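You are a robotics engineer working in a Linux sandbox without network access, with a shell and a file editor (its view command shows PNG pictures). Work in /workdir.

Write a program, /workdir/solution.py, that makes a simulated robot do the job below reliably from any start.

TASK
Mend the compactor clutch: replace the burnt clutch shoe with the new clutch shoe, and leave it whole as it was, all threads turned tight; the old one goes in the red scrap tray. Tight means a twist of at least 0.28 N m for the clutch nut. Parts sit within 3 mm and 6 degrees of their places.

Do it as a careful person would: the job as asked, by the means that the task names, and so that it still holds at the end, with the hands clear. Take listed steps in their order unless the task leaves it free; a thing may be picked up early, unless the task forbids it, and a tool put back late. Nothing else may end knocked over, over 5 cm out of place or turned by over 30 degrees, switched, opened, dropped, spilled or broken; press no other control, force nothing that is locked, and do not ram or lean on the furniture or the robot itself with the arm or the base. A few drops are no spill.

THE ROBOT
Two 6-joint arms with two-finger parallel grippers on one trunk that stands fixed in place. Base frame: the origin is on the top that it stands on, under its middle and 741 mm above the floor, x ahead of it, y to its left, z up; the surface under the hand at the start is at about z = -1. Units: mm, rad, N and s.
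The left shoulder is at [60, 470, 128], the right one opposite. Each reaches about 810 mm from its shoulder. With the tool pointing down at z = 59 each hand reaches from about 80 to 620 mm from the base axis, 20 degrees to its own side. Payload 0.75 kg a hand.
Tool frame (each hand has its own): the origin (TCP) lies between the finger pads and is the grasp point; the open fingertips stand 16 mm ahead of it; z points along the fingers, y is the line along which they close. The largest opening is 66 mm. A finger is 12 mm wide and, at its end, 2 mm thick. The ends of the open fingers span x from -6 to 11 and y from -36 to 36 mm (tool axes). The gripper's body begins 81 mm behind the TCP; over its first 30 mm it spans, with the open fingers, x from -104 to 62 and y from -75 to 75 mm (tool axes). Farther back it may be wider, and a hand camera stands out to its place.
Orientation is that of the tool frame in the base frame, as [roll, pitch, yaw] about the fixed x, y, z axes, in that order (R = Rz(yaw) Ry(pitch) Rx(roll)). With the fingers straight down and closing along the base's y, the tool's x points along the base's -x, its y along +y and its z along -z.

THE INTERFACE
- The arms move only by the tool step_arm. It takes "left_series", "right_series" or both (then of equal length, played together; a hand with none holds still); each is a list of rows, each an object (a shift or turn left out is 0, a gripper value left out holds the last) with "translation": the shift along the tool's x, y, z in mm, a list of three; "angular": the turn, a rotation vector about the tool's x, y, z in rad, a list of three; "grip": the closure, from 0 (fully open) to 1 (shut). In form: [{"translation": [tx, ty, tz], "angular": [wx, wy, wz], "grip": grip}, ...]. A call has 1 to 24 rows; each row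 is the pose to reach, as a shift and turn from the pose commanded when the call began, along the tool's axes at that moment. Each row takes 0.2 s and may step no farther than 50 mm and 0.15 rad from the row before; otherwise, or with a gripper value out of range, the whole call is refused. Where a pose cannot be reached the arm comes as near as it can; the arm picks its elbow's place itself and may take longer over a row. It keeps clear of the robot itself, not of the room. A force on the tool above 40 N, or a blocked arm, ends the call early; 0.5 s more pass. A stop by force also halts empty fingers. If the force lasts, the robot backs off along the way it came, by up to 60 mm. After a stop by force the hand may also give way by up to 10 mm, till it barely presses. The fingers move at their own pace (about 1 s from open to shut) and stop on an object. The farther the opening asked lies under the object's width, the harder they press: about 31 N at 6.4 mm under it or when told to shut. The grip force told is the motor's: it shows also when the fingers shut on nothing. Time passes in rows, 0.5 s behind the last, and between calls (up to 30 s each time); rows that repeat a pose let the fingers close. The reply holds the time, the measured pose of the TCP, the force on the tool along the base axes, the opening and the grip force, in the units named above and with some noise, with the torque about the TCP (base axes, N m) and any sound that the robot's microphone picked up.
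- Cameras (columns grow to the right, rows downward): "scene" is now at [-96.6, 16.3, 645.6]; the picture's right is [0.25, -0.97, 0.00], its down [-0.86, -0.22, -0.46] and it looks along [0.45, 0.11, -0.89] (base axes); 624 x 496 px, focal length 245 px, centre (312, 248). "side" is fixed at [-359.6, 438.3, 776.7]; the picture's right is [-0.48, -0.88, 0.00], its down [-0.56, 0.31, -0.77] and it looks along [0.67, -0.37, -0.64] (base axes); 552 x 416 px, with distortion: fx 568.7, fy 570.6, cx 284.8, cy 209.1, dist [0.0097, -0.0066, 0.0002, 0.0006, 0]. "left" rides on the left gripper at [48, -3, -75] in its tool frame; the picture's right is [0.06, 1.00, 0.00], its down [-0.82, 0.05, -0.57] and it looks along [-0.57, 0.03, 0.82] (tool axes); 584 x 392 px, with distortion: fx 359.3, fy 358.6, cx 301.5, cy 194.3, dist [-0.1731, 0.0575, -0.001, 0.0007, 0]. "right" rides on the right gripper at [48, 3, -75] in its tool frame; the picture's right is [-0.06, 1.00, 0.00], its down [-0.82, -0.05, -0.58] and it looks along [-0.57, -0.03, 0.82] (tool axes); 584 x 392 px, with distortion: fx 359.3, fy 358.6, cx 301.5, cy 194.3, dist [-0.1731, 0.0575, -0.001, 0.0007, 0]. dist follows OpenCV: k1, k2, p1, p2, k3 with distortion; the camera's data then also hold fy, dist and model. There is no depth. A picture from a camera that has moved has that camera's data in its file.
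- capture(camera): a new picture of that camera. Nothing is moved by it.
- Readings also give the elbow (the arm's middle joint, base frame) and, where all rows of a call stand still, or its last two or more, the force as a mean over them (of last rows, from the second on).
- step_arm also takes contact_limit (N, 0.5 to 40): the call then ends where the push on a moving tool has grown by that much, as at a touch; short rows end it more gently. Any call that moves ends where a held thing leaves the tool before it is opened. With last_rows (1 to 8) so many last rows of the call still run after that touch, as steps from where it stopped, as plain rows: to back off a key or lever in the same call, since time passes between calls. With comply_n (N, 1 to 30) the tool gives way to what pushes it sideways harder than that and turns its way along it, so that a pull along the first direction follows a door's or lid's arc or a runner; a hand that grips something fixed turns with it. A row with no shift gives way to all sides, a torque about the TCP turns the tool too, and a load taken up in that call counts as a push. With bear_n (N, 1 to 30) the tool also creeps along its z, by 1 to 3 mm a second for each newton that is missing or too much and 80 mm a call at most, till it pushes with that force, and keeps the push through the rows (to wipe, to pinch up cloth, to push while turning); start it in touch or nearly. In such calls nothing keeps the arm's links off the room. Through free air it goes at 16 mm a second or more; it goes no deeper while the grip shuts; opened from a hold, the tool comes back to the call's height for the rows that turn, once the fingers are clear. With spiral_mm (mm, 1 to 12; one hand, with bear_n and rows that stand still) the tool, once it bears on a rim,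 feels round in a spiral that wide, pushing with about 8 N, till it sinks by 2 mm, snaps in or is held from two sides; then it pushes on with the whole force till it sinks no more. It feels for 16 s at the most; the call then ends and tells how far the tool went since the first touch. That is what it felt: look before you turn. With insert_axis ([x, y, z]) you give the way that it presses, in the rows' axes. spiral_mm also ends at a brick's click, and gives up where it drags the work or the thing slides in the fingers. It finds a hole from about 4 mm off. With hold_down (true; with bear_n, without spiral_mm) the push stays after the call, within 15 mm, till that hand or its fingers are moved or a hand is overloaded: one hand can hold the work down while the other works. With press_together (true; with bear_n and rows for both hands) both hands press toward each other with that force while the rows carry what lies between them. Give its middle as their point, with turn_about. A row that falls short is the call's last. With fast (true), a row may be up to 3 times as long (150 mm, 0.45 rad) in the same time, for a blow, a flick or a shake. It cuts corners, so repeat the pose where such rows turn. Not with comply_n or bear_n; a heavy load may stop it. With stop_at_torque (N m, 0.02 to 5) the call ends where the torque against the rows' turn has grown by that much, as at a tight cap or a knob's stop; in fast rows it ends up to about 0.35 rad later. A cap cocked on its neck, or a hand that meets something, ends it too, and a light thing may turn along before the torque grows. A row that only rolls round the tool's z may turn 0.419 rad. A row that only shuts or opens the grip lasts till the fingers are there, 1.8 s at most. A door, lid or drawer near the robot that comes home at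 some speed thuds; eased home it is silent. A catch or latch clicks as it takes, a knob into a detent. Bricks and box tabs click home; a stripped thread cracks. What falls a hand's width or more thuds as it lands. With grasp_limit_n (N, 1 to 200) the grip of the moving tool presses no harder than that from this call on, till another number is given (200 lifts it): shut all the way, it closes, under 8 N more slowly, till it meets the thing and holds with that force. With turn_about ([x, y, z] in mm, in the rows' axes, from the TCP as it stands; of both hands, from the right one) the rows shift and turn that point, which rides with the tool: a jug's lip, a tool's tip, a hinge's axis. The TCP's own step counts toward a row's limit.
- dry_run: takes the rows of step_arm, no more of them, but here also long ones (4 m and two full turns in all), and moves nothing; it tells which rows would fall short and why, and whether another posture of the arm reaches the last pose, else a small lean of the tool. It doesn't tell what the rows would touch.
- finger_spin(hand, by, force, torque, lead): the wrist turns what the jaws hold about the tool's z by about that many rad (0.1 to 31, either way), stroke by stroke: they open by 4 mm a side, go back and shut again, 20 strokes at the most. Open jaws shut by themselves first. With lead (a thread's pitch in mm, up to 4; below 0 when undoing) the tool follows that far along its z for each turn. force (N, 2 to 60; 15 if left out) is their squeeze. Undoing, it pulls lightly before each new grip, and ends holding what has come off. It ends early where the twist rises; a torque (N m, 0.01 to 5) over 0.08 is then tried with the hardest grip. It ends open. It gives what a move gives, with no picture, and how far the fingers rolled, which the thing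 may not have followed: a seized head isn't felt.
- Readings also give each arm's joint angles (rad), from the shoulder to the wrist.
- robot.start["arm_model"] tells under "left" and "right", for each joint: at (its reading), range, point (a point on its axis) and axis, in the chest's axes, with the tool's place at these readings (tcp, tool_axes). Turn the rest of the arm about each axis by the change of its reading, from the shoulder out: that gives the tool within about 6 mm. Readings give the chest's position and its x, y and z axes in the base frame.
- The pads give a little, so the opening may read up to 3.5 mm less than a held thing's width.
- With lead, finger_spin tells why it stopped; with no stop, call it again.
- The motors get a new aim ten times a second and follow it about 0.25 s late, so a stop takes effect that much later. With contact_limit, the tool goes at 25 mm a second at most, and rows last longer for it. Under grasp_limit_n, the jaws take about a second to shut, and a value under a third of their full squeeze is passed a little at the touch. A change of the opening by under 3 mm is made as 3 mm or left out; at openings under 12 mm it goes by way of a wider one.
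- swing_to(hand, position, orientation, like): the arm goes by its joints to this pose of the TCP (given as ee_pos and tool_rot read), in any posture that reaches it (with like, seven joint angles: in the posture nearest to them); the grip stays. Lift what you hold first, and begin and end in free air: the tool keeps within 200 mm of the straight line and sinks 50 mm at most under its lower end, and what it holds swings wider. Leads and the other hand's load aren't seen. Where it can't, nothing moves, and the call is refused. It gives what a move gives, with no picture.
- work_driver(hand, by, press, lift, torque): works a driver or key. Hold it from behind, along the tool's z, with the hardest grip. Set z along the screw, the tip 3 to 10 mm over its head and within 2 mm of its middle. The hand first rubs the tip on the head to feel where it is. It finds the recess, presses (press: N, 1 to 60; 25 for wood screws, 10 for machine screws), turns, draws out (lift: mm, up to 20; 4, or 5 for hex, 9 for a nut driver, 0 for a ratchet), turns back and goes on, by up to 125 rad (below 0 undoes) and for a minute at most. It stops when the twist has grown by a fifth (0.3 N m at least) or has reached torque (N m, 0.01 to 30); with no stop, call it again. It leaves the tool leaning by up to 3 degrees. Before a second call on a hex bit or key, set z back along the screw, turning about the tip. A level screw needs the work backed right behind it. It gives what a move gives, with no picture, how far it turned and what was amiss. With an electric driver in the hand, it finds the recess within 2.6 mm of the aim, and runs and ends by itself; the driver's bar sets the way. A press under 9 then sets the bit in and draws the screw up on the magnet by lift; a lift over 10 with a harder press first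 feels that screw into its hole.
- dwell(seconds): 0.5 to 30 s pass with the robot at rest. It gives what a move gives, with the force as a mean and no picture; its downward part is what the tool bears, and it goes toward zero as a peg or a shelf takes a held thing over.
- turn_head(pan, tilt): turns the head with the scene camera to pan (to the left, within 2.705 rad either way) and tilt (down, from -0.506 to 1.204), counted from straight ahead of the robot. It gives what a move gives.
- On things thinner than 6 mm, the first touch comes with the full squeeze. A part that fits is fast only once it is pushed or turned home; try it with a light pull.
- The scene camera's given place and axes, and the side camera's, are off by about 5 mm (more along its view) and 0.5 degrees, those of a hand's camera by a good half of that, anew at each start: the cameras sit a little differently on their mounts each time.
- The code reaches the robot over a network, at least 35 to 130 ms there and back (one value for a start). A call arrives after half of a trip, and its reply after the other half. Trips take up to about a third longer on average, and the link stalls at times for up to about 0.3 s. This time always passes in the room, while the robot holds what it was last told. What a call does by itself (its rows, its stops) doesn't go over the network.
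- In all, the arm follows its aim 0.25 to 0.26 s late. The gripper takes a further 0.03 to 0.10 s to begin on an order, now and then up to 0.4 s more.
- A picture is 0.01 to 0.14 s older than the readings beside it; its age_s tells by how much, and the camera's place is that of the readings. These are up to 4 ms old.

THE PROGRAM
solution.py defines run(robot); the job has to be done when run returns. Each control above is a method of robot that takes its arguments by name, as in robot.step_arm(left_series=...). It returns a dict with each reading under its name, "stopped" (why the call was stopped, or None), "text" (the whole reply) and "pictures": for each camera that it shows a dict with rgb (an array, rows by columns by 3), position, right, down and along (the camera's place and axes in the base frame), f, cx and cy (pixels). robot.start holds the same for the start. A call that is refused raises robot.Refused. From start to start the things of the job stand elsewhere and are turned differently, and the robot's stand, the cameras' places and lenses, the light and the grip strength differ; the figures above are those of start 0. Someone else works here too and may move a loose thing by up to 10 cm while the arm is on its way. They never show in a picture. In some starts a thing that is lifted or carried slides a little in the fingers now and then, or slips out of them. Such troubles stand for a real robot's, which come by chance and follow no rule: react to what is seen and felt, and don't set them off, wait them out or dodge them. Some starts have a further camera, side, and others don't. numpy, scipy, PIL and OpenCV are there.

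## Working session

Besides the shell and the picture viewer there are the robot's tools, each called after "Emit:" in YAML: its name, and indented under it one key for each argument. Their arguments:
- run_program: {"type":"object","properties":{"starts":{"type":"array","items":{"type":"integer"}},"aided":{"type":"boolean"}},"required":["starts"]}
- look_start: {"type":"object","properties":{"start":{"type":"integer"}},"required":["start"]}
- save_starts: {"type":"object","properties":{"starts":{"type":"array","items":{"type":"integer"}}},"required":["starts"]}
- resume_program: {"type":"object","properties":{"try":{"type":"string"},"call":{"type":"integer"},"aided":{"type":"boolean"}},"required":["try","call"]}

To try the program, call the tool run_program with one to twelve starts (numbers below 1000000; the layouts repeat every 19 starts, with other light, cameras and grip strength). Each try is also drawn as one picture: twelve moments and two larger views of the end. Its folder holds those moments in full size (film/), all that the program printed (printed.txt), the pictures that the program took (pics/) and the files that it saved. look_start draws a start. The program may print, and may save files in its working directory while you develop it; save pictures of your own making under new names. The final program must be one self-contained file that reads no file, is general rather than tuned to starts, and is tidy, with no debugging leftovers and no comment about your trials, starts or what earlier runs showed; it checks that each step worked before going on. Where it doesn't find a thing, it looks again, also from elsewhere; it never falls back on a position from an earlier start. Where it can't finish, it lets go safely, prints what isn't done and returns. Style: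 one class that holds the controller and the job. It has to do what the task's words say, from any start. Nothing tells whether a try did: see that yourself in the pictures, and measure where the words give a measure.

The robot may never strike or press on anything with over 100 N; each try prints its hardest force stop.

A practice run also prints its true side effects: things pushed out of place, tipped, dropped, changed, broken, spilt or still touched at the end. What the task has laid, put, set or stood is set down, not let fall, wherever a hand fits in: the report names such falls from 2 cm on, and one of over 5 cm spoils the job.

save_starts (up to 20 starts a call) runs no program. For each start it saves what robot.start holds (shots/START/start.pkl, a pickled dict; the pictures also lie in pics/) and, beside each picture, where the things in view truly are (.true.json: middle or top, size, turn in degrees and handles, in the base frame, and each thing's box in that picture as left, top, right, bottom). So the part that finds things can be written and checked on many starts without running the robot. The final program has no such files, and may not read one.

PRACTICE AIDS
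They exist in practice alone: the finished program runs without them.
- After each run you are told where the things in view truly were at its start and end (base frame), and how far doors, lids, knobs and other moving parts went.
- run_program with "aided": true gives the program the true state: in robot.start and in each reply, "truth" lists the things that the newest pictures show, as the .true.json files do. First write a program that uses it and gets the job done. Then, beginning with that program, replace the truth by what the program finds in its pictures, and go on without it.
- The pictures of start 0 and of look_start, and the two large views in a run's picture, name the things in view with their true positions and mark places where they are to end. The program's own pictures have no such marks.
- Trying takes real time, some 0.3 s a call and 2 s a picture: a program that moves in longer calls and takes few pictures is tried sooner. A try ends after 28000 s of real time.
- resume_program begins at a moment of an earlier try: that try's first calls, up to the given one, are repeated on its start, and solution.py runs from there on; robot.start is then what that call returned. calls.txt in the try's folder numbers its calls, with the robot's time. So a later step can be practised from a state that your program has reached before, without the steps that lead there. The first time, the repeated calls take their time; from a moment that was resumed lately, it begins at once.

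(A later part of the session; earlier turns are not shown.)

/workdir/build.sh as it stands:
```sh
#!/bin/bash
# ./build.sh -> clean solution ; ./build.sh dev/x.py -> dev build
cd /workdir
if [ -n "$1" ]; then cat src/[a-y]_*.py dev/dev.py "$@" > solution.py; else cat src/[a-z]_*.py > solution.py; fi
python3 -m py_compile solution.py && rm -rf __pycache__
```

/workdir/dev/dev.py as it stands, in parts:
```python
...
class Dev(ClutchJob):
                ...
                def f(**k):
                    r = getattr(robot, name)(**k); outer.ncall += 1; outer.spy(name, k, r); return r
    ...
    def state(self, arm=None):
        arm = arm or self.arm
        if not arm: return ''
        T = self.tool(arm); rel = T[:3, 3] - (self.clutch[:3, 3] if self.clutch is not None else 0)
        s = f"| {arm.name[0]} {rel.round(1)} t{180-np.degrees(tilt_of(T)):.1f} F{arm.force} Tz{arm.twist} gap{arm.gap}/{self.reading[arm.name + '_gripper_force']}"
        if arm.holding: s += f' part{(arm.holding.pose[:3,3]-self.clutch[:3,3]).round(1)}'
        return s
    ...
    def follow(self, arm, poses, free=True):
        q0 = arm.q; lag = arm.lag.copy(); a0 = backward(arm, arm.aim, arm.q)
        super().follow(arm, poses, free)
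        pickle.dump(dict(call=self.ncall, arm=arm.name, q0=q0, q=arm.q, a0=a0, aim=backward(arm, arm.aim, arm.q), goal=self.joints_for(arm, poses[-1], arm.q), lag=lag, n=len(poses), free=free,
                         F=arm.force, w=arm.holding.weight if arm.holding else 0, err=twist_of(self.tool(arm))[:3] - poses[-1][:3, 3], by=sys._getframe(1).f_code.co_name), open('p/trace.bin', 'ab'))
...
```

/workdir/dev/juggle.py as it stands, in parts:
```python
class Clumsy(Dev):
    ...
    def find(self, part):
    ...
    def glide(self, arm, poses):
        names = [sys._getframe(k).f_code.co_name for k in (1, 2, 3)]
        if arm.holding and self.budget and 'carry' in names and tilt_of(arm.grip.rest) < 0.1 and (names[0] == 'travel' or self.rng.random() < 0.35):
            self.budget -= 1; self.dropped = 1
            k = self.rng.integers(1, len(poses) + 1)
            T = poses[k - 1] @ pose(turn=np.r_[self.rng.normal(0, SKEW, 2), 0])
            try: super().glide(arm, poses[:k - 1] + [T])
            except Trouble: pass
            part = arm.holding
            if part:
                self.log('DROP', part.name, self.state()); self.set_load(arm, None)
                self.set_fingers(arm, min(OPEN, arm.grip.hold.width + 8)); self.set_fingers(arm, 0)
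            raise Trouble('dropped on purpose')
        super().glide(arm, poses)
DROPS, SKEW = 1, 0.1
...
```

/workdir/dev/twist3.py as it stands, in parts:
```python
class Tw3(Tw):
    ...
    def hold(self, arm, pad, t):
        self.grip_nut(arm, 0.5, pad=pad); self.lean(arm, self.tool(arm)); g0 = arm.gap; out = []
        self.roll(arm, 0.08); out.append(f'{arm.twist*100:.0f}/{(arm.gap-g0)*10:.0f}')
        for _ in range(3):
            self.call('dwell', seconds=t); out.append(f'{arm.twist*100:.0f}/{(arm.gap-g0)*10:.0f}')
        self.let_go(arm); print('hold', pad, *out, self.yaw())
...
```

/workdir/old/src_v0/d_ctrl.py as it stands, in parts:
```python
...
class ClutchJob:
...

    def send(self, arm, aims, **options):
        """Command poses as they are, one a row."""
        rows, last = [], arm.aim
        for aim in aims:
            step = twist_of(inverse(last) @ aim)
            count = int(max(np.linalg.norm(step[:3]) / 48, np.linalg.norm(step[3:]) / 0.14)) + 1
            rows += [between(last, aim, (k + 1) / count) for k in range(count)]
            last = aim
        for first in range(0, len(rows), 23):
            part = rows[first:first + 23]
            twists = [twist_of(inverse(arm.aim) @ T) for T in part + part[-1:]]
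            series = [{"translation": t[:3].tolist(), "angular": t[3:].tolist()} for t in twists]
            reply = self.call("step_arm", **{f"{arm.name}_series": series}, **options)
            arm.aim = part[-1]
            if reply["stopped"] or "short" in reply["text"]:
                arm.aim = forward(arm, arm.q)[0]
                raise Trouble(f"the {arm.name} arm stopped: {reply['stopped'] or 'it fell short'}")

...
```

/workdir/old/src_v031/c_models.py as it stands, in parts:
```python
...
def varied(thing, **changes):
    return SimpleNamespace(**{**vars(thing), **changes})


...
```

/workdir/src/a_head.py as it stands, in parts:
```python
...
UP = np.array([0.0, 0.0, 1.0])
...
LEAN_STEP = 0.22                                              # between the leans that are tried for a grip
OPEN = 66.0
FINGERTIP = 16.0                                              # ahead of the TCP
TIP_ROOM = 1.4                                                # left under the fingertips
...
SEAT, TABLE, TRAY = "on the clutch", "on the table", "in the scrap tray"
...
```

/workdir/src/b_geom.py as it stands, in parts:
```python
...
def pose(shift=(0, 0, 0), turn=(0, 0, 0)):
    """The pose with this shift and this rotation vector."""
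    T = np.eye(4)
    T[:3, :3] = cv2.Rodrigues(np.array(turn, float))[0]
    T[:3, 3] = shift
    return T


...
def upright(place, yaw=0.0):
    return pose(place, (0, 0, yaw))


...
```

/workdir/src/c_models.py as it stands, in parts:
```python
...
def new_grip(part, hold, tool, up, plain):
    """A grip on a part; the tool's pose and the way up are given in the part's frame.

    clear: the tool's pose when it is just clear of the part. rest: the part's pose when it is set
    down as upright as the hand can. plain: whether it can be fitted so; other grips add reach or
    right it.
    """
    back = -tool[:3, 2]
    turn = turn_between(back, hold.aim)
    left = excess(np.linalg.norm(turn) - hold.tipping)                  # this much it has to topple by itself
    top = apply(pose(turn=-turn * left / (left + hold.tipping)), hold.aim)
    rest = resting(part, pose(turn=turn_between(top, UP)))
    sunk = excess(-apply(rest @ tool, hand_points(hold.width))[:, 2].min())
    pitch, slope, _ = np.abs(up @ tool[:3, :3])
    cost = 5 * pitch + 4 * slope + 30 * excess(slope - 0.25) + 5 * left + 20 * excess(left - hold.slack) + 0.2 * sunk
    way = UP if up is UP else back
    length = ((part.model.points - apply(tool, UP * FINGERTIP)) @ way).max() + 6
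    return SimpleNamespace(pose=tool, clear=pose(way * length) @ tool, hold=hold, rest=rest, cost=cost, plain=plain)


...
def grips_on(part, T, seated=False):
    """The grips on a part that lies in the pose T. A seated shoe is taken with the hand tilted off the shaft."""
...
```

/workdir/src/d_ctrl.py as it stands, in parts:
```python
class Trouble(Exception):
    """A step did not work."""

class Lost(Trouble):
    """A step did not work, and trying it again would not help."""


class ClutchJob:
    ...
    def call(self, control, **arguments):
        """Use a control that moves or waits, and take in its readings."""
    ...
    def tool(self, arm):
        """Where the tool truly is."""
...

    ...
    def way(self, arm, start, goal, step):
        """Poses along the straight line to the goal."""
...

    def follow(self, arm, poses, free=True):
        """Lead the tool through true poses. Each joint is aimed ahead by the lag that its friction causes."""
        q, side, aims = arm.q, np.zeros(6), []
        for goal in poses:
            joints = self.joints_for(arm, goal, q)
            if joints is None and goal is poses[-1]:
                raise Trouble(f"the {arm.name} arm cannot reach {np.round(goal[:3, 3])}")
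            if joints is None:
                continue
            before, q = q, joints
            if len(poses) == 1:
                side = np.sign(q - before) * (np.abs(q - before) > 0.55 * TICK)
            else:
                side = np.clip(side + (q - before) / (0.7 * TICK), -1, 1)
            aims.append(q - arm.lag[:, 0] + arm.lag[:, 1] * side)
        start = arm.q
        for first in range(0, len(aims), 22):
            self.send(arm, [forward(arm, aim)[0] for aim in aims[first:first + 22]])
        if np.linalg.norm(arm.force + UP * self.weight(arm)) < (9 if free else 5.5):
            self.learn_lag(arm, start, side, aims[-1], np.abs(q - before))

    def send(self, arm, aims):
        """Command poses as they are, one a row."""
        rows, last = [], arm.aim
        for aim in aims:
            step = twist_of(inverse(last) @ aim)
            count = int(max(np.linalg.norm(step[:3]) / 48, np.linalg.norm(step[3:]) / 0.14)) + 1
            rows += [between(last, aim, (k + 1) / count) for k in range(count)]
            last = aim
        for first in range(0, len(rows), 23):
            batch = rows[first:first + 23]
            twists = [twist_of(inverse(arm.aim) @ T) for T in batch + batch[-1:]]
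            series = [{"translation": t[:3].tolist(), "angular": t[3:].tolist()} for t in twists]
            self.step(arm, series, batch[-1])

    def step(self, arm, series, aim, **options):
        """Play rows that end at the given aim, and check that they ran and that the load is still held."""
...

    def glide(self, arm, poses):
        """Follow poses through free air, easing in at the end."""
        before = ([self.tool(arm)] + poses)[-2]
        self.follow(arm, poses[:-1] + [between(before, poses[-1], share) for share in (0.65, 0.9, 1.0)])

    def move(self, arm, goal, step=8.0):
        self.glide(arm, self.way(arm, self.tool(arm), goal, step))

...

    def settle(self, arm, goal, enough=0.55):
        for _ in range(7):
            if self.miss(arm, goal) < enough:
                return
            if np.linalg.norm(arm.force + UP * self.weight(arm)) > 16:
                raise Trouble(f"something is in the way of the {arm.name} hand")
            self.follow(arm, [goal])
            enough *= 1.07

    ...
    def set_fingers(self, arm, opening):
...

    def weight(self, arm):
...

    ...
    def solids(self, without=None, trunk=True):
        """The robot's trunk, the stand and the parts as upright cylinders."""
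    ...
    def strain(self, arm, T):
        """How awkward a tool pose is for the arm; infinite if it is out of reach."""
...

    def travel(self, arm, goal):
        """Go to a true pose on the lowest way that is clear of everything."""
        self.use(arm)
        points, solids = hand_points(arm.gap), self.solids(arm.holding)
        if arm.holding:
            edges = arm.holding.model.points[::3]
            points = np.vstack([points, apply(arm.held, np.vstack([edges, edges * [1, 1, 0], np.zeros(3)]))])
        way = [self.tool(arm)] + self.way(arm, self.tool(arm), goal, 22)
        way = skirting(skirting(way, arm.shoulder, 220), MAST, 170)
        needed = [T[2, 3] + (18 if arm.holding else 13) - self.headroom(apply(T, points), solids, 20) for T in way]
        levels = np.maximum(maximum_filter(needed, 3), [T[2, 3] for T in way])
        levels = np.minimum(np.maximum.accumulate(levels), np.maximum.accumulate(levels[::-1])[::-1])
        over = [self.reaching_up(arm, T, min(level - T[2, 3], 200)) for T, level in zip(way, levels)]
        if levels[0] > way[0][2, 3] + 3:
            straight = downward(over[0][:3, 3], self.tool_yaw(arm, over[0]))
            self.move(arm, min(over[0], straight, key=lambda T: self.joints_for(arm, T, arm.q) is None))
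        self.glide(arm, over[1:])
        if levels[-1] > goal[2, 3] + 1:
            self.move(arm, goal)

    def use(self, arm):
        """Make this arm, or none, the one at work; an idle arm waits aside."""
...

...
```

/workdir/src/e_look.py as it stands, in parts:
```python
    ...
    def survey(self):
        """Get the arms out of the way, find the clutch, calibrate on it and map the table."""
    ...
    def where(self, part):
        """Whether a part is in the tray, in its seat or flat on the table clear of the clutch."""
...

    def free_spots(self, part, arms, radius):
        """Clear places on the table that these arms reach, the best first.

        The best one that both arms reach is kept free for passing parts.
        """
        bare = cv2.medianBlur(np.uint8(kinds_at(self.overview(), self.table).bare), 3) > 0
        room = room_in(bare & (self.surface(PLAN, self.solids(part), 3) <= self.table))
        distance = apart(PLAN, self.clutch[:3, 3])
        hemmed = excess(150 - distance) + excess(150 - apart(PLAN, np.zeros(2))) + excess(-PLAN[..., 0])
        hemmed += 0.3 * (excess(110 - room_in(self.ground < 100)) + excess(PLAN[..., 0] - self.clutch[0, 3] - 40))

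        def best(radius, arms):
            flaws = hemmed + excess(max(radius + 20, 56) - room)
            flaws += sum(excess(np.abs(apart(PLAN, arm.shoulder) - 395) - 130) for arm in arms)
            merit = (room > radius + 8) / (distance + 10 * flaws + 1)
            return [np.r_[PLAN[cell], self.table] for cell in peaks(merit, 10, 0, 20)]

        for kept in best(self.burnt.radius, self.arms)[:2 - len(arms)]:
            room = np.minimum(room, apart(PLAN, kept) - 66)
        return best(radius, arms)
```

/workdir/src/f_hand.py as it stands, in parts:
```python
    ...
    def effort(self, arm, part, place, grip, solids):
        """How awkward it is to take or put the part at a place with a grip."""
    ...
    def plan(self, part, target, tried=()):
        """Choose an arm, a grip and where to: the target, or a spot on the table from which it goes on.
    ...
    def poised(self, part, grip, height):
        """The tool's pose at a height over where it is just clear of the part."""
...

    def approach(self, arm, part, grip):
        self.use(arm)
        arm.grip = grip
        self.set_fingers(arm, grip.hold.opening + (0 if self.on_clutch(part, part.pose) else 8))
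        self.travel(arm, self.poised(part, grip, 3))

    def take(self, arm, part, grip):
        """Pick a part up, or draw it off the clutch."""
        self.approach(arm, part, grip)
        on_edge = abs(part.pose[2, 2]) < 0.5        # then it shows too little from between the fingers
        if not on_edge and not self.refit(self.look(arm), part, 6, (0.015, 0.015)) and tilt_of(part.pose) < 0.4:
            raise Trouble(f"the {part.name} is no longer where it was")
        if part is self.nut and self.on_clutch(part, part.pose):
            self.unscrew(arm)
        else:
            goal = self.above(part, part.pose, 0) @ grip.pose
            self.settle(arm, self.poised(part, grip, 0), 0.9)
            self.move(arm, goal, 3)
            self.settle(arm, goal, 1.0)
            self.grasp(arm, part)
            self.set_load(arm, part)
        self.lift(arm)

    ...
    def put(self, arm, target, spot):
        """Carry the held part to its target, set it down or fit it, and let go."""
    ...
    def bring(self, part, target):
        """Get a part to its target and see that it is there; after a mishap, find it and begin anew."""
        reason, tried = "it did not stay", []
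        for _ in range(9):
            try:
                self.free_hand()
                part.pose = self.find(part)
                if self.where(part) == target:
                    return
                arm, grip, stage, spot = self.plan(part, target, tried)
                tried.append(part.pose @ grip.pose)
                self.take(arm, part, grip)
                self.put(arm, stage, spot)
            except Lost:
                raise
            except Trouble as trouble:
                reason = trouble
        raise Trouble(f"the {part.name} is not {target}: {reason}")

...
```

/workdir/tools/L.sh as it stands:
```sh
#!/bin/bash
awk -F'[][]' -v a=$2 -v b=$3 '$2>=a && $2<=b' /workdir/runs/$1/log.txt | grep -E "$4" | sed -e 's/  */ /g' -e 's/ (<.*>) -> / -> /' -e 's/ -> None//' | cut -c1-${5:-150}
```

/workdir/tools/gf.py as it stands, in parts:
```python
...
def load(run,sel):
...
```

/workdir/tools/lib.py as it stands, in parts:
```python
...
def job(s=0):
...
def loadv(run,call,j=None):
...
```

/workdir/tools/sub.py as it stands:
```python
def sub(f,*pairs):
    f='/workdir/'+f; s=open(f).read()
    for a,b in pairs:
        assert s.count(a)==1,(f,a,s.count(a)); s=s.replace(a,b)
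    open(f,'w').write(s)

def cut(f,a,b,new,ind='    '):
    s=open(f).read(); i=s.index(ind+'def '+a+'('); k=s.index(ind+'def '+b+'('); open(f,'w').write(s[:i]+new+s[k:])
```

```bash
cd /workdir && cat > tools/pl.py <<'EOF'
# pl.py run part call... : the grip options at logged moments
exec(open('/workdir/tools/lib.py').read())
run,name=sys.argv[1:3]
for c in map(int,sys.argv[3:]):
    j=job(); st=max((f for f in glob.glob(f'/workdir/runs/{run}/p/state_*.pkl') if int(f.split('_')[-1][:-4])<=c),key=lambda f:int(f.split('_')[-1][:-4]))
    d=pickle.load(open(st,'rb')); j.__dict__.update({k:d[k] for k in('arms','ground','scene_shift')}); v=loadv(run,c,j)
    p=[p for p in j.parts if p.name.startswith(name)][0]; S=j.solids(p); R=[]
    print(c,p.pose[:3,3].round(),p.pose[:3,2])
    for arm in j.arms:
        for g in grips_on(p,p.pose): R.append((j.effort(arm,p,p.pose,g,S)+g.cost,g.cost,j.strain(arm,p.pose@g.pose),arm.name,g.hold.width,(p.pose@g.pose)[:3,2]))
    R.sort(key=lambda r:r[0])
    for w in {r[4] for r in R}:
        for r in [r for r in R if r[4]==w][:2]: print('   %.1f cost %.1f strain %.1f'%r[:3],*r[3:])
EOF
python3 tools/pl.py 049_start10 drum 380 412 450 486; tools/L.sh 049_start10 485 634 'plan|grasp|slide to \(-|!!|FOUND' 170
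```

```text
380 [ 211. -730.   54.] [-0.48  0.88 -0.  ]
   3.3 cost 3.3 strain 0.0 right 4 [-0.31  0.55 -0.77]
   3.3 cost 3.3 strain 0.0 right 4 [-0.31  0.55 -0.77]
   14.6 cost 12.6 strain 2.1 right 30 [-0.19 -0.62 -0.76]
   36.0 cost 12.6 strain 2.5 right 30 [-0.19 -0.62 -0.76]
412 [ 320. -621.   54.] [-0.82  0.57 -0.  ]
   3.4 cost 3.4 strain 0.0 right 4 [-0.55  0.32 -0.77]
   3.5 cost 3.4 strain 0.1 right 4 [-0.55  0.32 -0.77]
   15.7 cost 14.0 strain 1.7 right 30 [ 0.09 -0.67 -0.74]
   16.1 cost 14.0 strain 2.1 right 30 [ 0.09 -0.67 -0.74]
450 [ 212. -735.   55.] [-0.42  0.91  0.  ]
   3.4 cost 3.3 strain 0.0 right 4 [-0.24  0.59 -0.77]
   3.4 cost 3.3 strain 0.0 right 4 [-0.24  0.59 -0.77]
   12.8 cost 11.1 strain 1.7 right 30 [-0.19 -0.58 -0.79]
   20.5 cost 11.1 strain 2.1 right 30 [-0.19 -0.58 -0.79]
486 [ 321. -626.   52.] [-0.93  0.37  0.  ]
   3.2 cost 3.2 strain 0.0 right 4 [-0.59  0.24 -0.77]
   3.3 cost 3.2 strain 0.1 right 4 [-0.59  0.24 -0.77]
   5.1 cost 2.9 strain 2.1 right 30 [ 0.42 -0.15 -0.89]
   13.7 cost 12.4 strain 1.3 right 30 [ 0.59  0.26 -0.77]
[485] FOUND drum calls 11 [ 25. -473. 54.] t90
[486] plan drum on the table -> (right grip(w4 back[-0. 0.77 -0.64] rest88 c3.2) on the table <[ 432. -458.2 52.9] y0 t87.7>) | r [ -25.9 -520.4 144.2] t0.4 F[-1.2 1.1 -0
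[494] grasp drum | r [ 65.4 -431.3 55.7] t40.1 F[-1.9 1. 0. ] Tz-0.06 gap3.7/29.6
[506] slide to (-20) -> -4.76 | r [ 217.6 -367.9 59.9] t42.5 F[-1.7 -2.1 6.6] Tz0.1 gap2.7/30.1 part[ 163.9 -374.9 58.6]
[520] FOUND drum calls 9 [ 167. -297. 34.] t150
[521] plan drum on the table -> (right grip(w4 back[ 0. 0.61 -0.79] rest88 c0.8) on the table <[ 292. -574.2 52.9] y0 t87.7>) | r [ 97. -240.6 99.8] t17.5 F[-1.2 -0.7 -0.
[531] grasp drum | r [ 116.3 -312.2 55.2] t7.5 F[-2.1 1.5 -0.5] Tz0.08 gap4.1/30.2
[541] slide to (-20) -> -3.36 | r [ 81.3 -470.5 64.9] t54.9 F[1.1 2.4 7.1] Tz-0.19 gap2.7/29.7 part[ 39.9 -435.7 60. ]
[572] FOUND drum calls 26 [ -6. -509. 30.] t180
[573] plan drum on the table -> (right grip(w4 back[ 0. 0.61 -0.79] rest88 c3.1) on the table <[412. -22.2 52.9] y0 t87.7>) | r [ -26.5 -576.9 120.2] t0.3 F[-1.3 0.5 -0.6
[583] grasp drum | r [ -14.8 -561.8 53.2] t37.3 F[ 0.2 1.9 -0.8] Tz-0.02 gap3.1/30.4
[588] !! step_arm stopped in row 18 (right hand): the held thing left the tool; the commanded pose is now the measured one
[604] FOUND drum calls 13 [175. 106. 33.] t150
[605] plan drum on the table -> (right grip(w4 back[-0. 0.61 -0.79] rest88 c0.7) on the table <[ 292. -574.2 52.9] y0 t87.7>) | r [ 79. 10.9 127.5] t16.8 F[ 2.1 2.4 -0.3]
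[614] grasp drum | r [137.9 63.1 52.4] t8.0 F[-2.4 -2.6 -0.2] Tz0.01 gap3.7/30.3
[627] slide to (-20) -> -5.45 | r [ 69.2 -425.9 57.7] t54.5 F[2.9 0.9 8.5] Tz0.17 gap3.1/29.9 part[ 48.9 -475.8 58. ]
```

```bash
cd /workdir && python3 - <<'EOF'
exec(open('tools/sub.py').read())
sub('src/a_head.py',("OPEN = 66.0\n","TOUCH = 16.0                                                  # a hand that meets this push on its way down stops\nOPEN = 66.0\n"))
sub('src/c_models.py',
("    way = UP if up is UP else back\n","    cost += 6 * (1 - hold.aim @ UP)                                     # it will need a further grip\n    way = UP if up is UP else back\n"))
sub('src/d_ctrl.py',
("def follow(self, arm, poses, free=True):","def follow(self, arm, poses, free=True, **options):"),
("for aim in aims[first:first + 22]])","for aim in aims[first:first + 22]], **options)"),
("def send(self, arm, aims):","def send(self, arm, aims, **options):"),
("self.step(arm, series, batch[-1])","self.step(arm, series, batch[-1], **options)"),
("def glide(self, arm, poses):","def glide(self, arm, poses, **options):"),
("for share in (0.65, 0.9, 1.0)])","for share in (0.65, 0.9, 1.0)], **options)"),
("def move(self, arm, goal, step=8.0):\n        self.glide(arm, self.way(arm, self.tool(arm), goal, step))","def move(self, arm, goal, step=8.0, **options):\n        self.glide(arm, self.way(arm, self.tool(arm), goal, step), **options)"),
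("            self.move(arm, goal)\n","            self.move(arm, goal, contact_limit=TOUCH)\n"))
sub('src/f_hand.py',
("0.9)\n            self.move(arm, goal, 3)","0.9)\n            self.move(arm, goal, 3, contact_limit=TOUCH)"))
sub('dev/dev.py',("def follow(self, arm, poses, free=True):","def follow(self, arm, poses, free=True, **o):"),("super().follow(arm, poses, free)","super().follow(arm, poses, free, **o)"))
sub('dev/juggle.py',("def glide(self, arm, poses):","def glide(self, arm, poses, **o):"),("        super().glide(arm, poses)","        super().glide(arm, poses, **o)"))
EOF
cat > dev/touch.py <<'EOF'
def run(robot):
    j = Dev(robot); j.survey(); nut = j.nut
    ghost = varied(nut, pose=upright(j.clutch[:3, 3] + [0, -41, 11])); tried = []
    for _ in range(3):
        try:
            arm, grip, stage, spot = j.plan(ghost, TABLE, tried); tried.append(ghost.pose @ grip.pose)
            j.take(arm, ghost, grip)
        except Trouble as e:
            print(e, j.state())
        T = j.tool(j.arm); j.set_fingers(j.arm, j.arm.gap); print('drift', (j.tool(j.arm) - T)[:3, 3], j.state())
        nut.pose = j.find(nut)
    j.use(None)
EOF
awk 'length>120 {print FILENAME": "FNR}' src/*.py; ./build.sh dev/touch.py
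```

```text
(no output)
```

Emit:
run_program:
  starts: [15]
  aided: true

```text
start 15: the program ran to its end; ended at 116 s after 56 calls; force stops 0; side effects: none; picture: runs/050_start15/film.png
truly, at the start (base frame, mm): clutch shoe middle [342.0, 54.0, 9.0], turned 109.0 degrees; clutch drum middle [337.0, -71.0, 78.0], turned -76.0 degrees; belt sheave middle [337.0, -71.0, 96.0], turned -76.0 degrees; cup washer middle [337.0, -71.0, 112.0], turned -76.0 degrees; clutch nut middle [337.0, -71.0, 124.0], turned -112.0 degrees; red scrap tray top [342.0, 240.0, 3.0], turned -72.0 degrees; scrap tray middle [342.0, 240.0, 17.0], turned -72.0 degrees; spanner middle [494.0, -263.0, 18.0], turned -76.0 degrees; leaflet middle [630.0, -18.0, 132.0], turned -68.0 degrees
truly, at the end (base frame, mm): clutch shoe middle [342.0, 54.0, 9.0], turned 109.0 degrees; clutch drum middle [337.0, -70.0, 78.0], turned -76.0 degrees; belt sheave middle [337.0, -70.0, 96.0], turned -76.0 degrees; cup washer middle [337.0, -70.0, 112.0], turned -76.0 degrees; clutch nut middle [337.0, -71.0, 124.0], turned -112.0 degrees; red scrap tray top [342.0, 240.0, 3.0], turned -72.0 degrees; scrap tray middle [342.0, 240.0, 17.0], turned -72.0 degrees; spanner middle [494.0, -263.0, 18.0], turned -76.0 degrees
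the right arm stopped: stopped in row 5 (right hand): the force on the tool changed by as much as was asked; the commanded pose now lies on the row's line, as far along as the tool got | r [ -2.8 -38.2 102.7] t0.7 F[ 0.6 -0.6  1.4] Tz0.0 gap41.0/0.1
drift [-1.76 -2.33  0.5 ] | r [ -4.6 -40.6 103.2] t0.9 F[-2.3 -3.8 -0.7] Tz-0.01 gap41.0/0.1
the right arm stopped: stopped in row 5 (right hand): the force on the tool changed by as much as was asked; the commanded pose now lies on the row's line, as far along as the tool got | r [ -0.3 -39.  102.5] t0.7 F[-1.3  0.2  2. ] Tz0.04 gap41.0/0.1
drift [-0.55 -2.82  0.52] | r [ -0.9 -41.8 103. ] t0.5 F[-1.9 -2.7 -0.6] Tz0.02 gap41.0/0.0
the right arm stopped: stopped in row 5 (right hand): the force on the tool changed by as much as was asked; the commanded pose now lies on the row's line, as far along as the tool got | r [  3.2 -45.  104.2] t26.5 F[1.1 0.  4.1] Tz0.0 gap41.0/0.0
drift [0. 0. 0.] | r [  3.2 -45.  104.2] t26.5 F[0.2 0.7 3. ] Tz0.01 gap41.0/0.0
```

```bash
cd /workdir && cp old/src_v047/d_ctrl.py old/src_v047/a_head.py src/ && python3 - <<'EOF'
exec(open('tools/sub.py').read())
sub('src/d_ctrl.py',
('''    def settle(self, arm, goal, enough=0.55):''','''    def nudge(self, arm, goal):
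        """Take a short step, unless the hand already presses on something."""
        if np.linalg.norm(arm.force + UP * self.weight(arm)) > 16:
            raise Trouble(f"something is in the way of the {arm.name} hand")
        self.follow(arm, [goal])

    def settle(self, arm, goal, enough=0.55):'''),
('''            if np.linalg.norm(arm.force + UP * self.weight(arm)) > 16:
                raise Trouble(f"something is in the way of the {arm.name} hand")
            self.follow(arm, [goal])
            enough''','''            self.nudge(arm, goal)
            enough'''),
('''    def move(self, arm, goal, step=8.0):
        self.glide(arm, self.way(arm, self.tool(arm), goal, step))
''','''    def move(self, arm, goal, step=8.0, wary=False):
        """Go straight to a true pose. A wary hand feels its way there step by step."""
        if wary:
            for T in self.way(arm, self.tool(arm), goal, 4):
                self.nudge(arm, T)
        else:
            self.glide(arm, self.way(arm, self.tool(arm), goal, step))
'''),
("def travel(self, arm, goal):","def travel(self, arm, goal, wary=False):"),
("            self.move(arm, goal)\n","            self.move(arm, goal, wary=wary)\n"))
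sub('src/f_hand.py',
("self.move(arm, goal, 3, contact_limit=TOUCH)","self.move(arm, goal, 3, wary=self.astray(part))"),
("self.travel(arm, self.poised(part, grip, 3))","self.travel(arm, self.poised(part, grip, 3), wary=self.astray(part))"))
sub('src/e_look.py',('''    def free_spots(''','''    def astray(self, part):
        return self.where(part) not in (SEAT, TABLE)

    def free_spots('''))
EOF
awk 'length>120 {print FILENAME": "FNR}' src/*.py; grep -n TOUCH src/*; diff old/src_v047 src | grep -c '^[<>]'; ./build.sh dev/touch.py
```

```text
47
```

Emit:
run_program:
  starts: [15]
  aided: true

```text
start 15: the program ran to its end; ended at 129 s after 72 calls; force stops 0; side effects: none; picture: runs/051_start15/film.png
truly, at the start (base frame, mm): clutch shoe middle [342.0, 54.0, 9.0], turned 109.0 degrees; clutch drum middle [337.0, -71.0, 78.0], turned -76.0 degrees; belt sheave middle [337.0, -71.0, 96.0], turned -76.0 degrees; cup washer middle [337.0, -71.0, 112.0], turned -76.0 degrees; clutch nut middle [337.0, -71.0, 124.0], turned -112.0 degrees; red scrap tray top [342.0, 240.0, 3.0], turned -72.0 degrees; scrap tray middle [342.0, 240.0, 17.0], turned -72.0 degrees; spanner middle [494.0, -263.0, 18.0], turned -76.0 degrees; leaflet middle [630.0, -18.0, 132.0], turned -68.0 degrees
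truly, at the end (base frame, mm): clutch shoe middle [342.0, 54.0, 9.0], turned 109.0 degrees; clutch drum middle [337.0, -70.0, 78.0], turned -75.0 degrees; belt sheave middle [337.0, -70.0, 96.0], turned -75.0 degrees; cup washer middle [337.0, -70.0, 112.0], turned -75.0 degrees; clutch nut middle [337.0, -71.0, 124.0], turned -112.0 degrees; red scrap tray top [342.0, 240.0, 3.0], turned -72.0 degrees; scrap tray middle [342.0, 240.0, 17.0], turned -72.0 degrees; spanner middle [494.0, -263.0, 18.0], turned -76.0 degrees
something is in the way of the right hand | r [ -3. -37. 102.] t0.5 F[-3.8 -2.5 16.7] Tz0.16 gap41.1/1.0
drift [0. 0. 0.] | r [ -3. -37. 102.] t0.5 F[-3.4 -3.8 16.4] Tz0.16 gap41.1/0.5
something is in the way of the right hand | r [ -1.  -40.1 101.6] t0.5 F[-2.7 -4.3 16.7] Tz0.04 gap41.1/0.1
drift [ 0. -0. -0.] | r [ -1.  -40.1 101.6] t0.5 F[-1.9 -4.7 17.8] Tz0.13 gap41.1/0.2
something is in the way of the right hand | r [  1.9 -44.1 103.5] t26.5 F[-4.2 -6.1 19.3] Tz0.2 gap41.7/2.3
drift [ 0.11 -0.    0.  ] | r [  2.  -44.1 103.5] t26.3 F[-4.2 -5.  18.2] Tz0.22 gap41.7/2.5
```

```bash
cd /workdir && grep -c Blocked src/d_ctrl.py; python3 - <<'EOF'
exec(open('tools/sub.py').read())
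sub('src/d_ctrl.py',
('''class Lost(Trouble):''','''class Blocked(Trouble):
    """The hand met something."""


class Lost(Trouble):'''),
('raise Trouble(f"something is in the way','raise Blocked(f"something is in the way'))
sub('src/f_hand.py',
('''    def take(self, arm, part, grip):
        """Pick a part up, or draw it off the clutch."""''','''    def take(self, arm, part, grip, hemmed_in=False):
        """Pick a part up, or draw it off the clutch. Where it is hemmed in, the fingers pass close by its sides."""'''),
('''            self.settle(arm, self.poised(part, grip, 0), 0.9)
''','''            if hemmed_in:
                self.set_fingers(arm, grip.hold.width + 4)
            self.settle(arm, self.poised(part, grip, 0), 0.9)
'''),
('''        reason, tried = "it did not stay", []''','''        mishap, tried = None, []'''),
('''                self.take(arm, part, grip)
                self.put(arm, stage, spot)
''','''                self.take(arm, part, grip, hemmed_in=isinstance(mishap, Blocked) and self.where(part) != SEAT)
                self.put(arm, stage, spot)
                mishap = None
'''),
("reason = trouble","mishap = trouble"),
("{target}: {reason}\")","{target}: {mishap or 'it did not stay'}\")"))
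sub('dev/dev.py',("def follow(self, arm, poses, free=True, **o):","def follow(self, arm, poses, free=True):"),("super().follow(arm, poses, free, **o)","super().follow(arm, poses, free)"))
EOF
awk 'length>120 {print FILENAME": "FNR}' src/*.py; ./build.sh dev/juggle.py; cp -r src old/src_v052
```

```text
0
```

Emit:
run_program:
  starts: [14,15,1,4,9,13]
  aided: true

```text
start 14: the program ran to its end; ended at 3445 s after 1431 calls; force stops 0; side effects: none; picture: runs/052_start14/film.png
truly, at the start (base frame, mm): clutch shoe middle [95.0, 37.0, 4.0], turned -110.0 degrees; clutch drum middle [252.0, 99.0, 73.0], turned -75.0 degrees; belt sheave middle [252.0, 99.0, 91.0], turned -75.0 degrees; cup washer middle [252.0, 99.0, 107.0], turned -75.0 degrees; clutch nut middle [252.0, 99.0, 116.0], turned -75.0 degrees; red scrap tray top [254.0, 410.0, -2.0], turned -71.0 degrees; scrap tray middle [254.0, 410.0, 11.0], turned -71.0 degrees; leaflet middle [533.0, 162.0, 127.0], turned -76.0 degrees
truly, at the end (base frame, mm): clutch shoe middle [215.0, 90.0, 50.0], turned -166.0 degrees; clutch drum middle [252.0, 99.0, 73.0], turned -3.0 degrees; belt sheave middle [253.0, 99.0, 91.0], turned -177.0 degrees; cup washer middle [251.0, 99.0, 107.0], turned -136.0 degrees; clutch nut middle [252.0, 99.0, 116.0], turned -12.0 degrees; burnt clutch shoe middle [264.0, 412.0, 8.0], turned 3.0 degrees; red scrap tray top [254.0, 410.0, -2.0], turned -72.0 degrees; scrap tray middle [254.0, 410.0, 11.0], turned -72.0 degrees; leaflet middle [533.0, 162.0, 127.0], turned -76.0 degrees

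start 15: the program ran to its end; ended at 1138 s after 381 calls; force stops 0; side effects: none; picture: runs/052_start15/film.png
truly, at the start (base frame, mm): clutch shoe middle [342.0, 54.0, 9.0], turned 109.0 degrees; clutch drum middle [337.0, -71.0, 78.0], turned -76.0 degrees; belt sheave middle [337.0, -71.0, 96.0], turned -76.0 degrees; cup washer middle [337.0, -71.0, 112.0], turned -76.0 degrees; clutch nut middle [337.0, -71.0, 124.0], turned -112.0 degrees; red scrap tray top [342.0, 240.0, 3.0], turned -72.0 degrees; scrap tray middle [342.0, 240.0, 17.0], turned -72.0 degrees; spanner middle [494.0, -263.0, 18.0], turned -76.0 degrees; leaflet middle [630.0, -18.0, 132.0], turned -68.0 degrees
truly, at the end (base frame, mm): clutch shoe middle [419.0, 64.0, 9.0], turned 108.0 degrees; clutch drum middle [337.0, -71.0, 78.0], turned -76.0 degrees; belt sheave middle [337.0, -71.0, 96.0], turned -76.0 degrees; cup washer middle [-1228.0, -1000.0, -737.0], turned -78.0 degrees; clutch nut middle [269.0, -203.0, 4.0], turned -91.0 degrees; red scrap tray top [342.0, 240.0, 3.0], turned -72.0 degrees; scrap tray middle [342.0, 240.0, 17.0], turned -72.0 degrees; spanner middle [494.0, -263.0, 18.0], turned -76.0 degrees
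Stopped, as the washer was not found. Not done: take off the washer; take off the sheave; take off the drum; take off the cover; put the burnt shoe in the scrap tray; fit the new shoe; fit the cover; fit the drum; fit the sheave; fit the washer; screw the nut on and tighten it.

start 1: the program ran to its end; ended at 3371 s after 1572 calls; force stops 0; side effects: none; picture: runs/052_start1/film.png
truly, at the start (base frame, mm): clutch shoe middle [252.0, 15.0, 0.0], turned -62.0 degrees; clutch drum middle [325.0, -87.0, 69.0], turned -75.0 degrees; belt sheave middle [325.0, -87.0, 87.0], turned -75.0 degrees; cup washer middle [325.0, -87.0, 103.0], turned -75.0 degrees; clutch nut middle [325.0, -87.0, 112.0], turned -75.0 degrees; red scrap tray top [325.0, 224.0, -6.0], turned -71.0 degrees; scrap tray middle [325.0, 224.0, 8.0], turned -71.0 degrees; leaflet middle [591.0, -103.0, 123.0], turned -77.0 degrees; spanner middle [485.0, -277.0, 9.0], turned -75.0 degrees
truly, at the end (base frame, mm): clutch shoe middle [288.0, -97.0, 46.0], turned -165.0 degrees; clutch shoe middle [352.0, -114.0, 46.0], turned -45.0 degrees; clutch shoe middle [335.0, -50.0, 46.0], turned 75.0 degrees; shoe cover middle [325.0, -86.0, 65.0], turned -49.0 degrees; clutch drum middle [325.0, -87.0, 69.0], turned -75.0 degrees; belt sheave middle [325.0, -87.0, 87.0], turned 31.0 degrees; cup washer middle [325.0, -87.0, 103.0], turned -168.0 degrees; clutch nut middle [325.0, -87.0, 112.0], turned -138.0 degrees; burnt clutch shoe middle [332.0, 221.0, 4.0], turned -70.0 degrees; red scrap tray top [325.0, 224.0, -6.0], turned -71.0 degrees; scrap tray middle [325.0, 224.0, 8.0], turned -71.0 degrees; spanner middle [485.0, -277.0, 9.0], turned -75.0 degrees

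start 4: the program ran to its end; ended at 2654 s after 1362 calls; force stops 0; side effects: none; picture: runs/052_start4/film.png
truly, at the start (base frame, mm): clutch shoe middle [10.0, -127.0, 3.0], turned -130.0 degrees; clutch drum middle [295.0, -30.0, 72.0], turned -103.0 degrees; belt sheave middle [295.0, -30.0, 90.0], turned -103.0 degrees; cup washer middle [295.0, -30.0, 106.0], turned -103.0 degrees; clutch nut middle [295.0, -30.0, 117.0], turned 85.0 degrees; red scrap tray top [441.0, 244.0, -3.0], turned -99.0 degrees; scrap tray middle [441.0, 244.0, 10.0], turned -99.0 degrees; spanner middle [347.0, -273.0, 12.0], turned -103.0 degrees; leaflet middle [539.0, -158.0, 125.0], turned -103.0 degrees
truly, at the end (base frame, mm): clutch shoe middle [258.0, -21.0, 49.0], turned 167.0 degrees; clutch shoe middle [307.0, -66.0, 49.0], turned -73.0 degrees; shoe cover middle [296.0, -30.0, 68.0], turned 176.0 degrees; clutch drum middle [296.0, -30.0, 72.0], turned -73.0 degrees; belt sheave middle [295.0, -30.0, 90.0], turned -155.0 degrees; cup washer middle [296.0, -30.0, 106.0], turned 125.0 degrees; clutch nut middle [295.0, -30.0, 114.0], turned 102.0 degrees; burnt clutch shoe middle [446.0, 240.0, 7.0], turned -100.0 degrees; red scrap tray top [441.0, 244.0, -3.0], turned -99.0 degrees; spanner middle [347.0, -273.0, 12.0], turned -103.0 degrees; scrap tray middle [441.0, 244.0, 10.0], turned -99.0 degrees; leaflet middle [539.0, -158.0, 125.0], turned -103.0 degrees

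start 9: the program ran to its end; ended at 3758 s after 1800 calls; force stops 0; side effects: none; picture: runs/052_start9/film.png
truly, at the start (base frame, mm): clutch shoe middle [256.0, -199.0, 0.0], turned 50.0 degrees; clutch drum middle [242.0, -60.0, 69.0], turned -89.0 degrees; belt sheave middle [242.0, -60.0, 87.0], turned -89.0 degrees; cup washer middle [242.0, -60.0, 103.0], turned -89.0 degrees; clutch nut middle [242.0, -60.0, 114.0], turned -22.0 degrees; red scrap tray top [316.0, 241.0, -6.0], turned -85.0 degrees; spanner middle [351.0, -283.0, 9.0], turned -89.0 degrees; scrap tray middle [316.0, 241.0, 8.0], turned -85.0 degrees; leaflet middle [557.0, -75.0, 123.0], turned -86.0 degrees
truly, at the end (base frame, mm): clutch shoe middle [203.0, -61.0, 46.0], turned -179.0 degrees; clutch drum middle [242.0, -61.0, 69.0], turned 62.0 degrees; belt sheave middle [241.0, -61.0, 87.0], turned 14.0 degrees; cup washer middle [242.0, -60.0, 103.0], turned -13.0 degrees; clutch nut middle [242.0, -60.0, 112.0], turned 114.0 degrees; burnt clutch shoe middle [316.0, 243.0, 4.0], turned -84.0 degrees; red scrap tray top [316.0, 241.0, -6.0], turned -85.0 degrees; spanner middle [335.0, -283.0, 9.0], turned -96.0 degrees; scrap tray middle [316.0, 241.0, 8.0], turned -85.0 degrees

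start 13: the program ran to its end; ended at 2439 s after 1229 calls; force stops 0; side effects: none; picture: runs/052_start13/film.png
truly, at the start (base frame, mm): clutch shoe middle [98.0, -293.0, 3.0], turned -113.0 degrees; clutch drum middle [309.0, -154.0, 72.0], turned -92.0 degrees; belt sheave middle [309.0, -154.0, 90.0], turned -92.0 degrees; cup washer middle [309.0, -154.0, 106.0], turned -92.0 degrees; clutch nut middle [309.0, -154.0, 115.0], turned -92.0 degrees; red scrap tray top [398.0, 144.0, -3.0], turned -88.0 degrees; spanner middle [408.0, -382.0, 12.0], turned -91.0 degrees; leaflet middle [598.0, -102.0, 126.0], turned -89.0 degrees; scrap tray middle [398.0, 144.0, 11.0], turned -88.0 degrees
truly, at the end (base frame, mm): clutch shoe middle [271.0, -152.0, 49.0], turned 179.0 degrees; clutch shoe middle [328.0, -188.0, 49.0], turned -62.0 degrees; clutch shoe middle [330.0, -121.0, 49.0], turned 58.0 degrees; clutch drum middle [310.0, -153.0, 72.0], turned -100.0 degrees; belt sheave middle [309.0, -154.0, 90.0], turned -21.0 degrees; cup washer middle [310.0, -153.0, 106.0], turned -167.0 degrees; clutch nut middle [309.0, -154.0, 115.0], turned 90.0 degrees; burnt clutch shoe middle [403.0, 146.0, 7.0], turned 94.0 degrees; red scrap tray top [398.0, 144.0, -3.0], turned -88.0 degrees; spanner middle [408.0, -382.0, 12.0], turned -91.0 degrees; scrap tray middle [398.0, 144.0, 11.0], turned -88.0 degrees
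```

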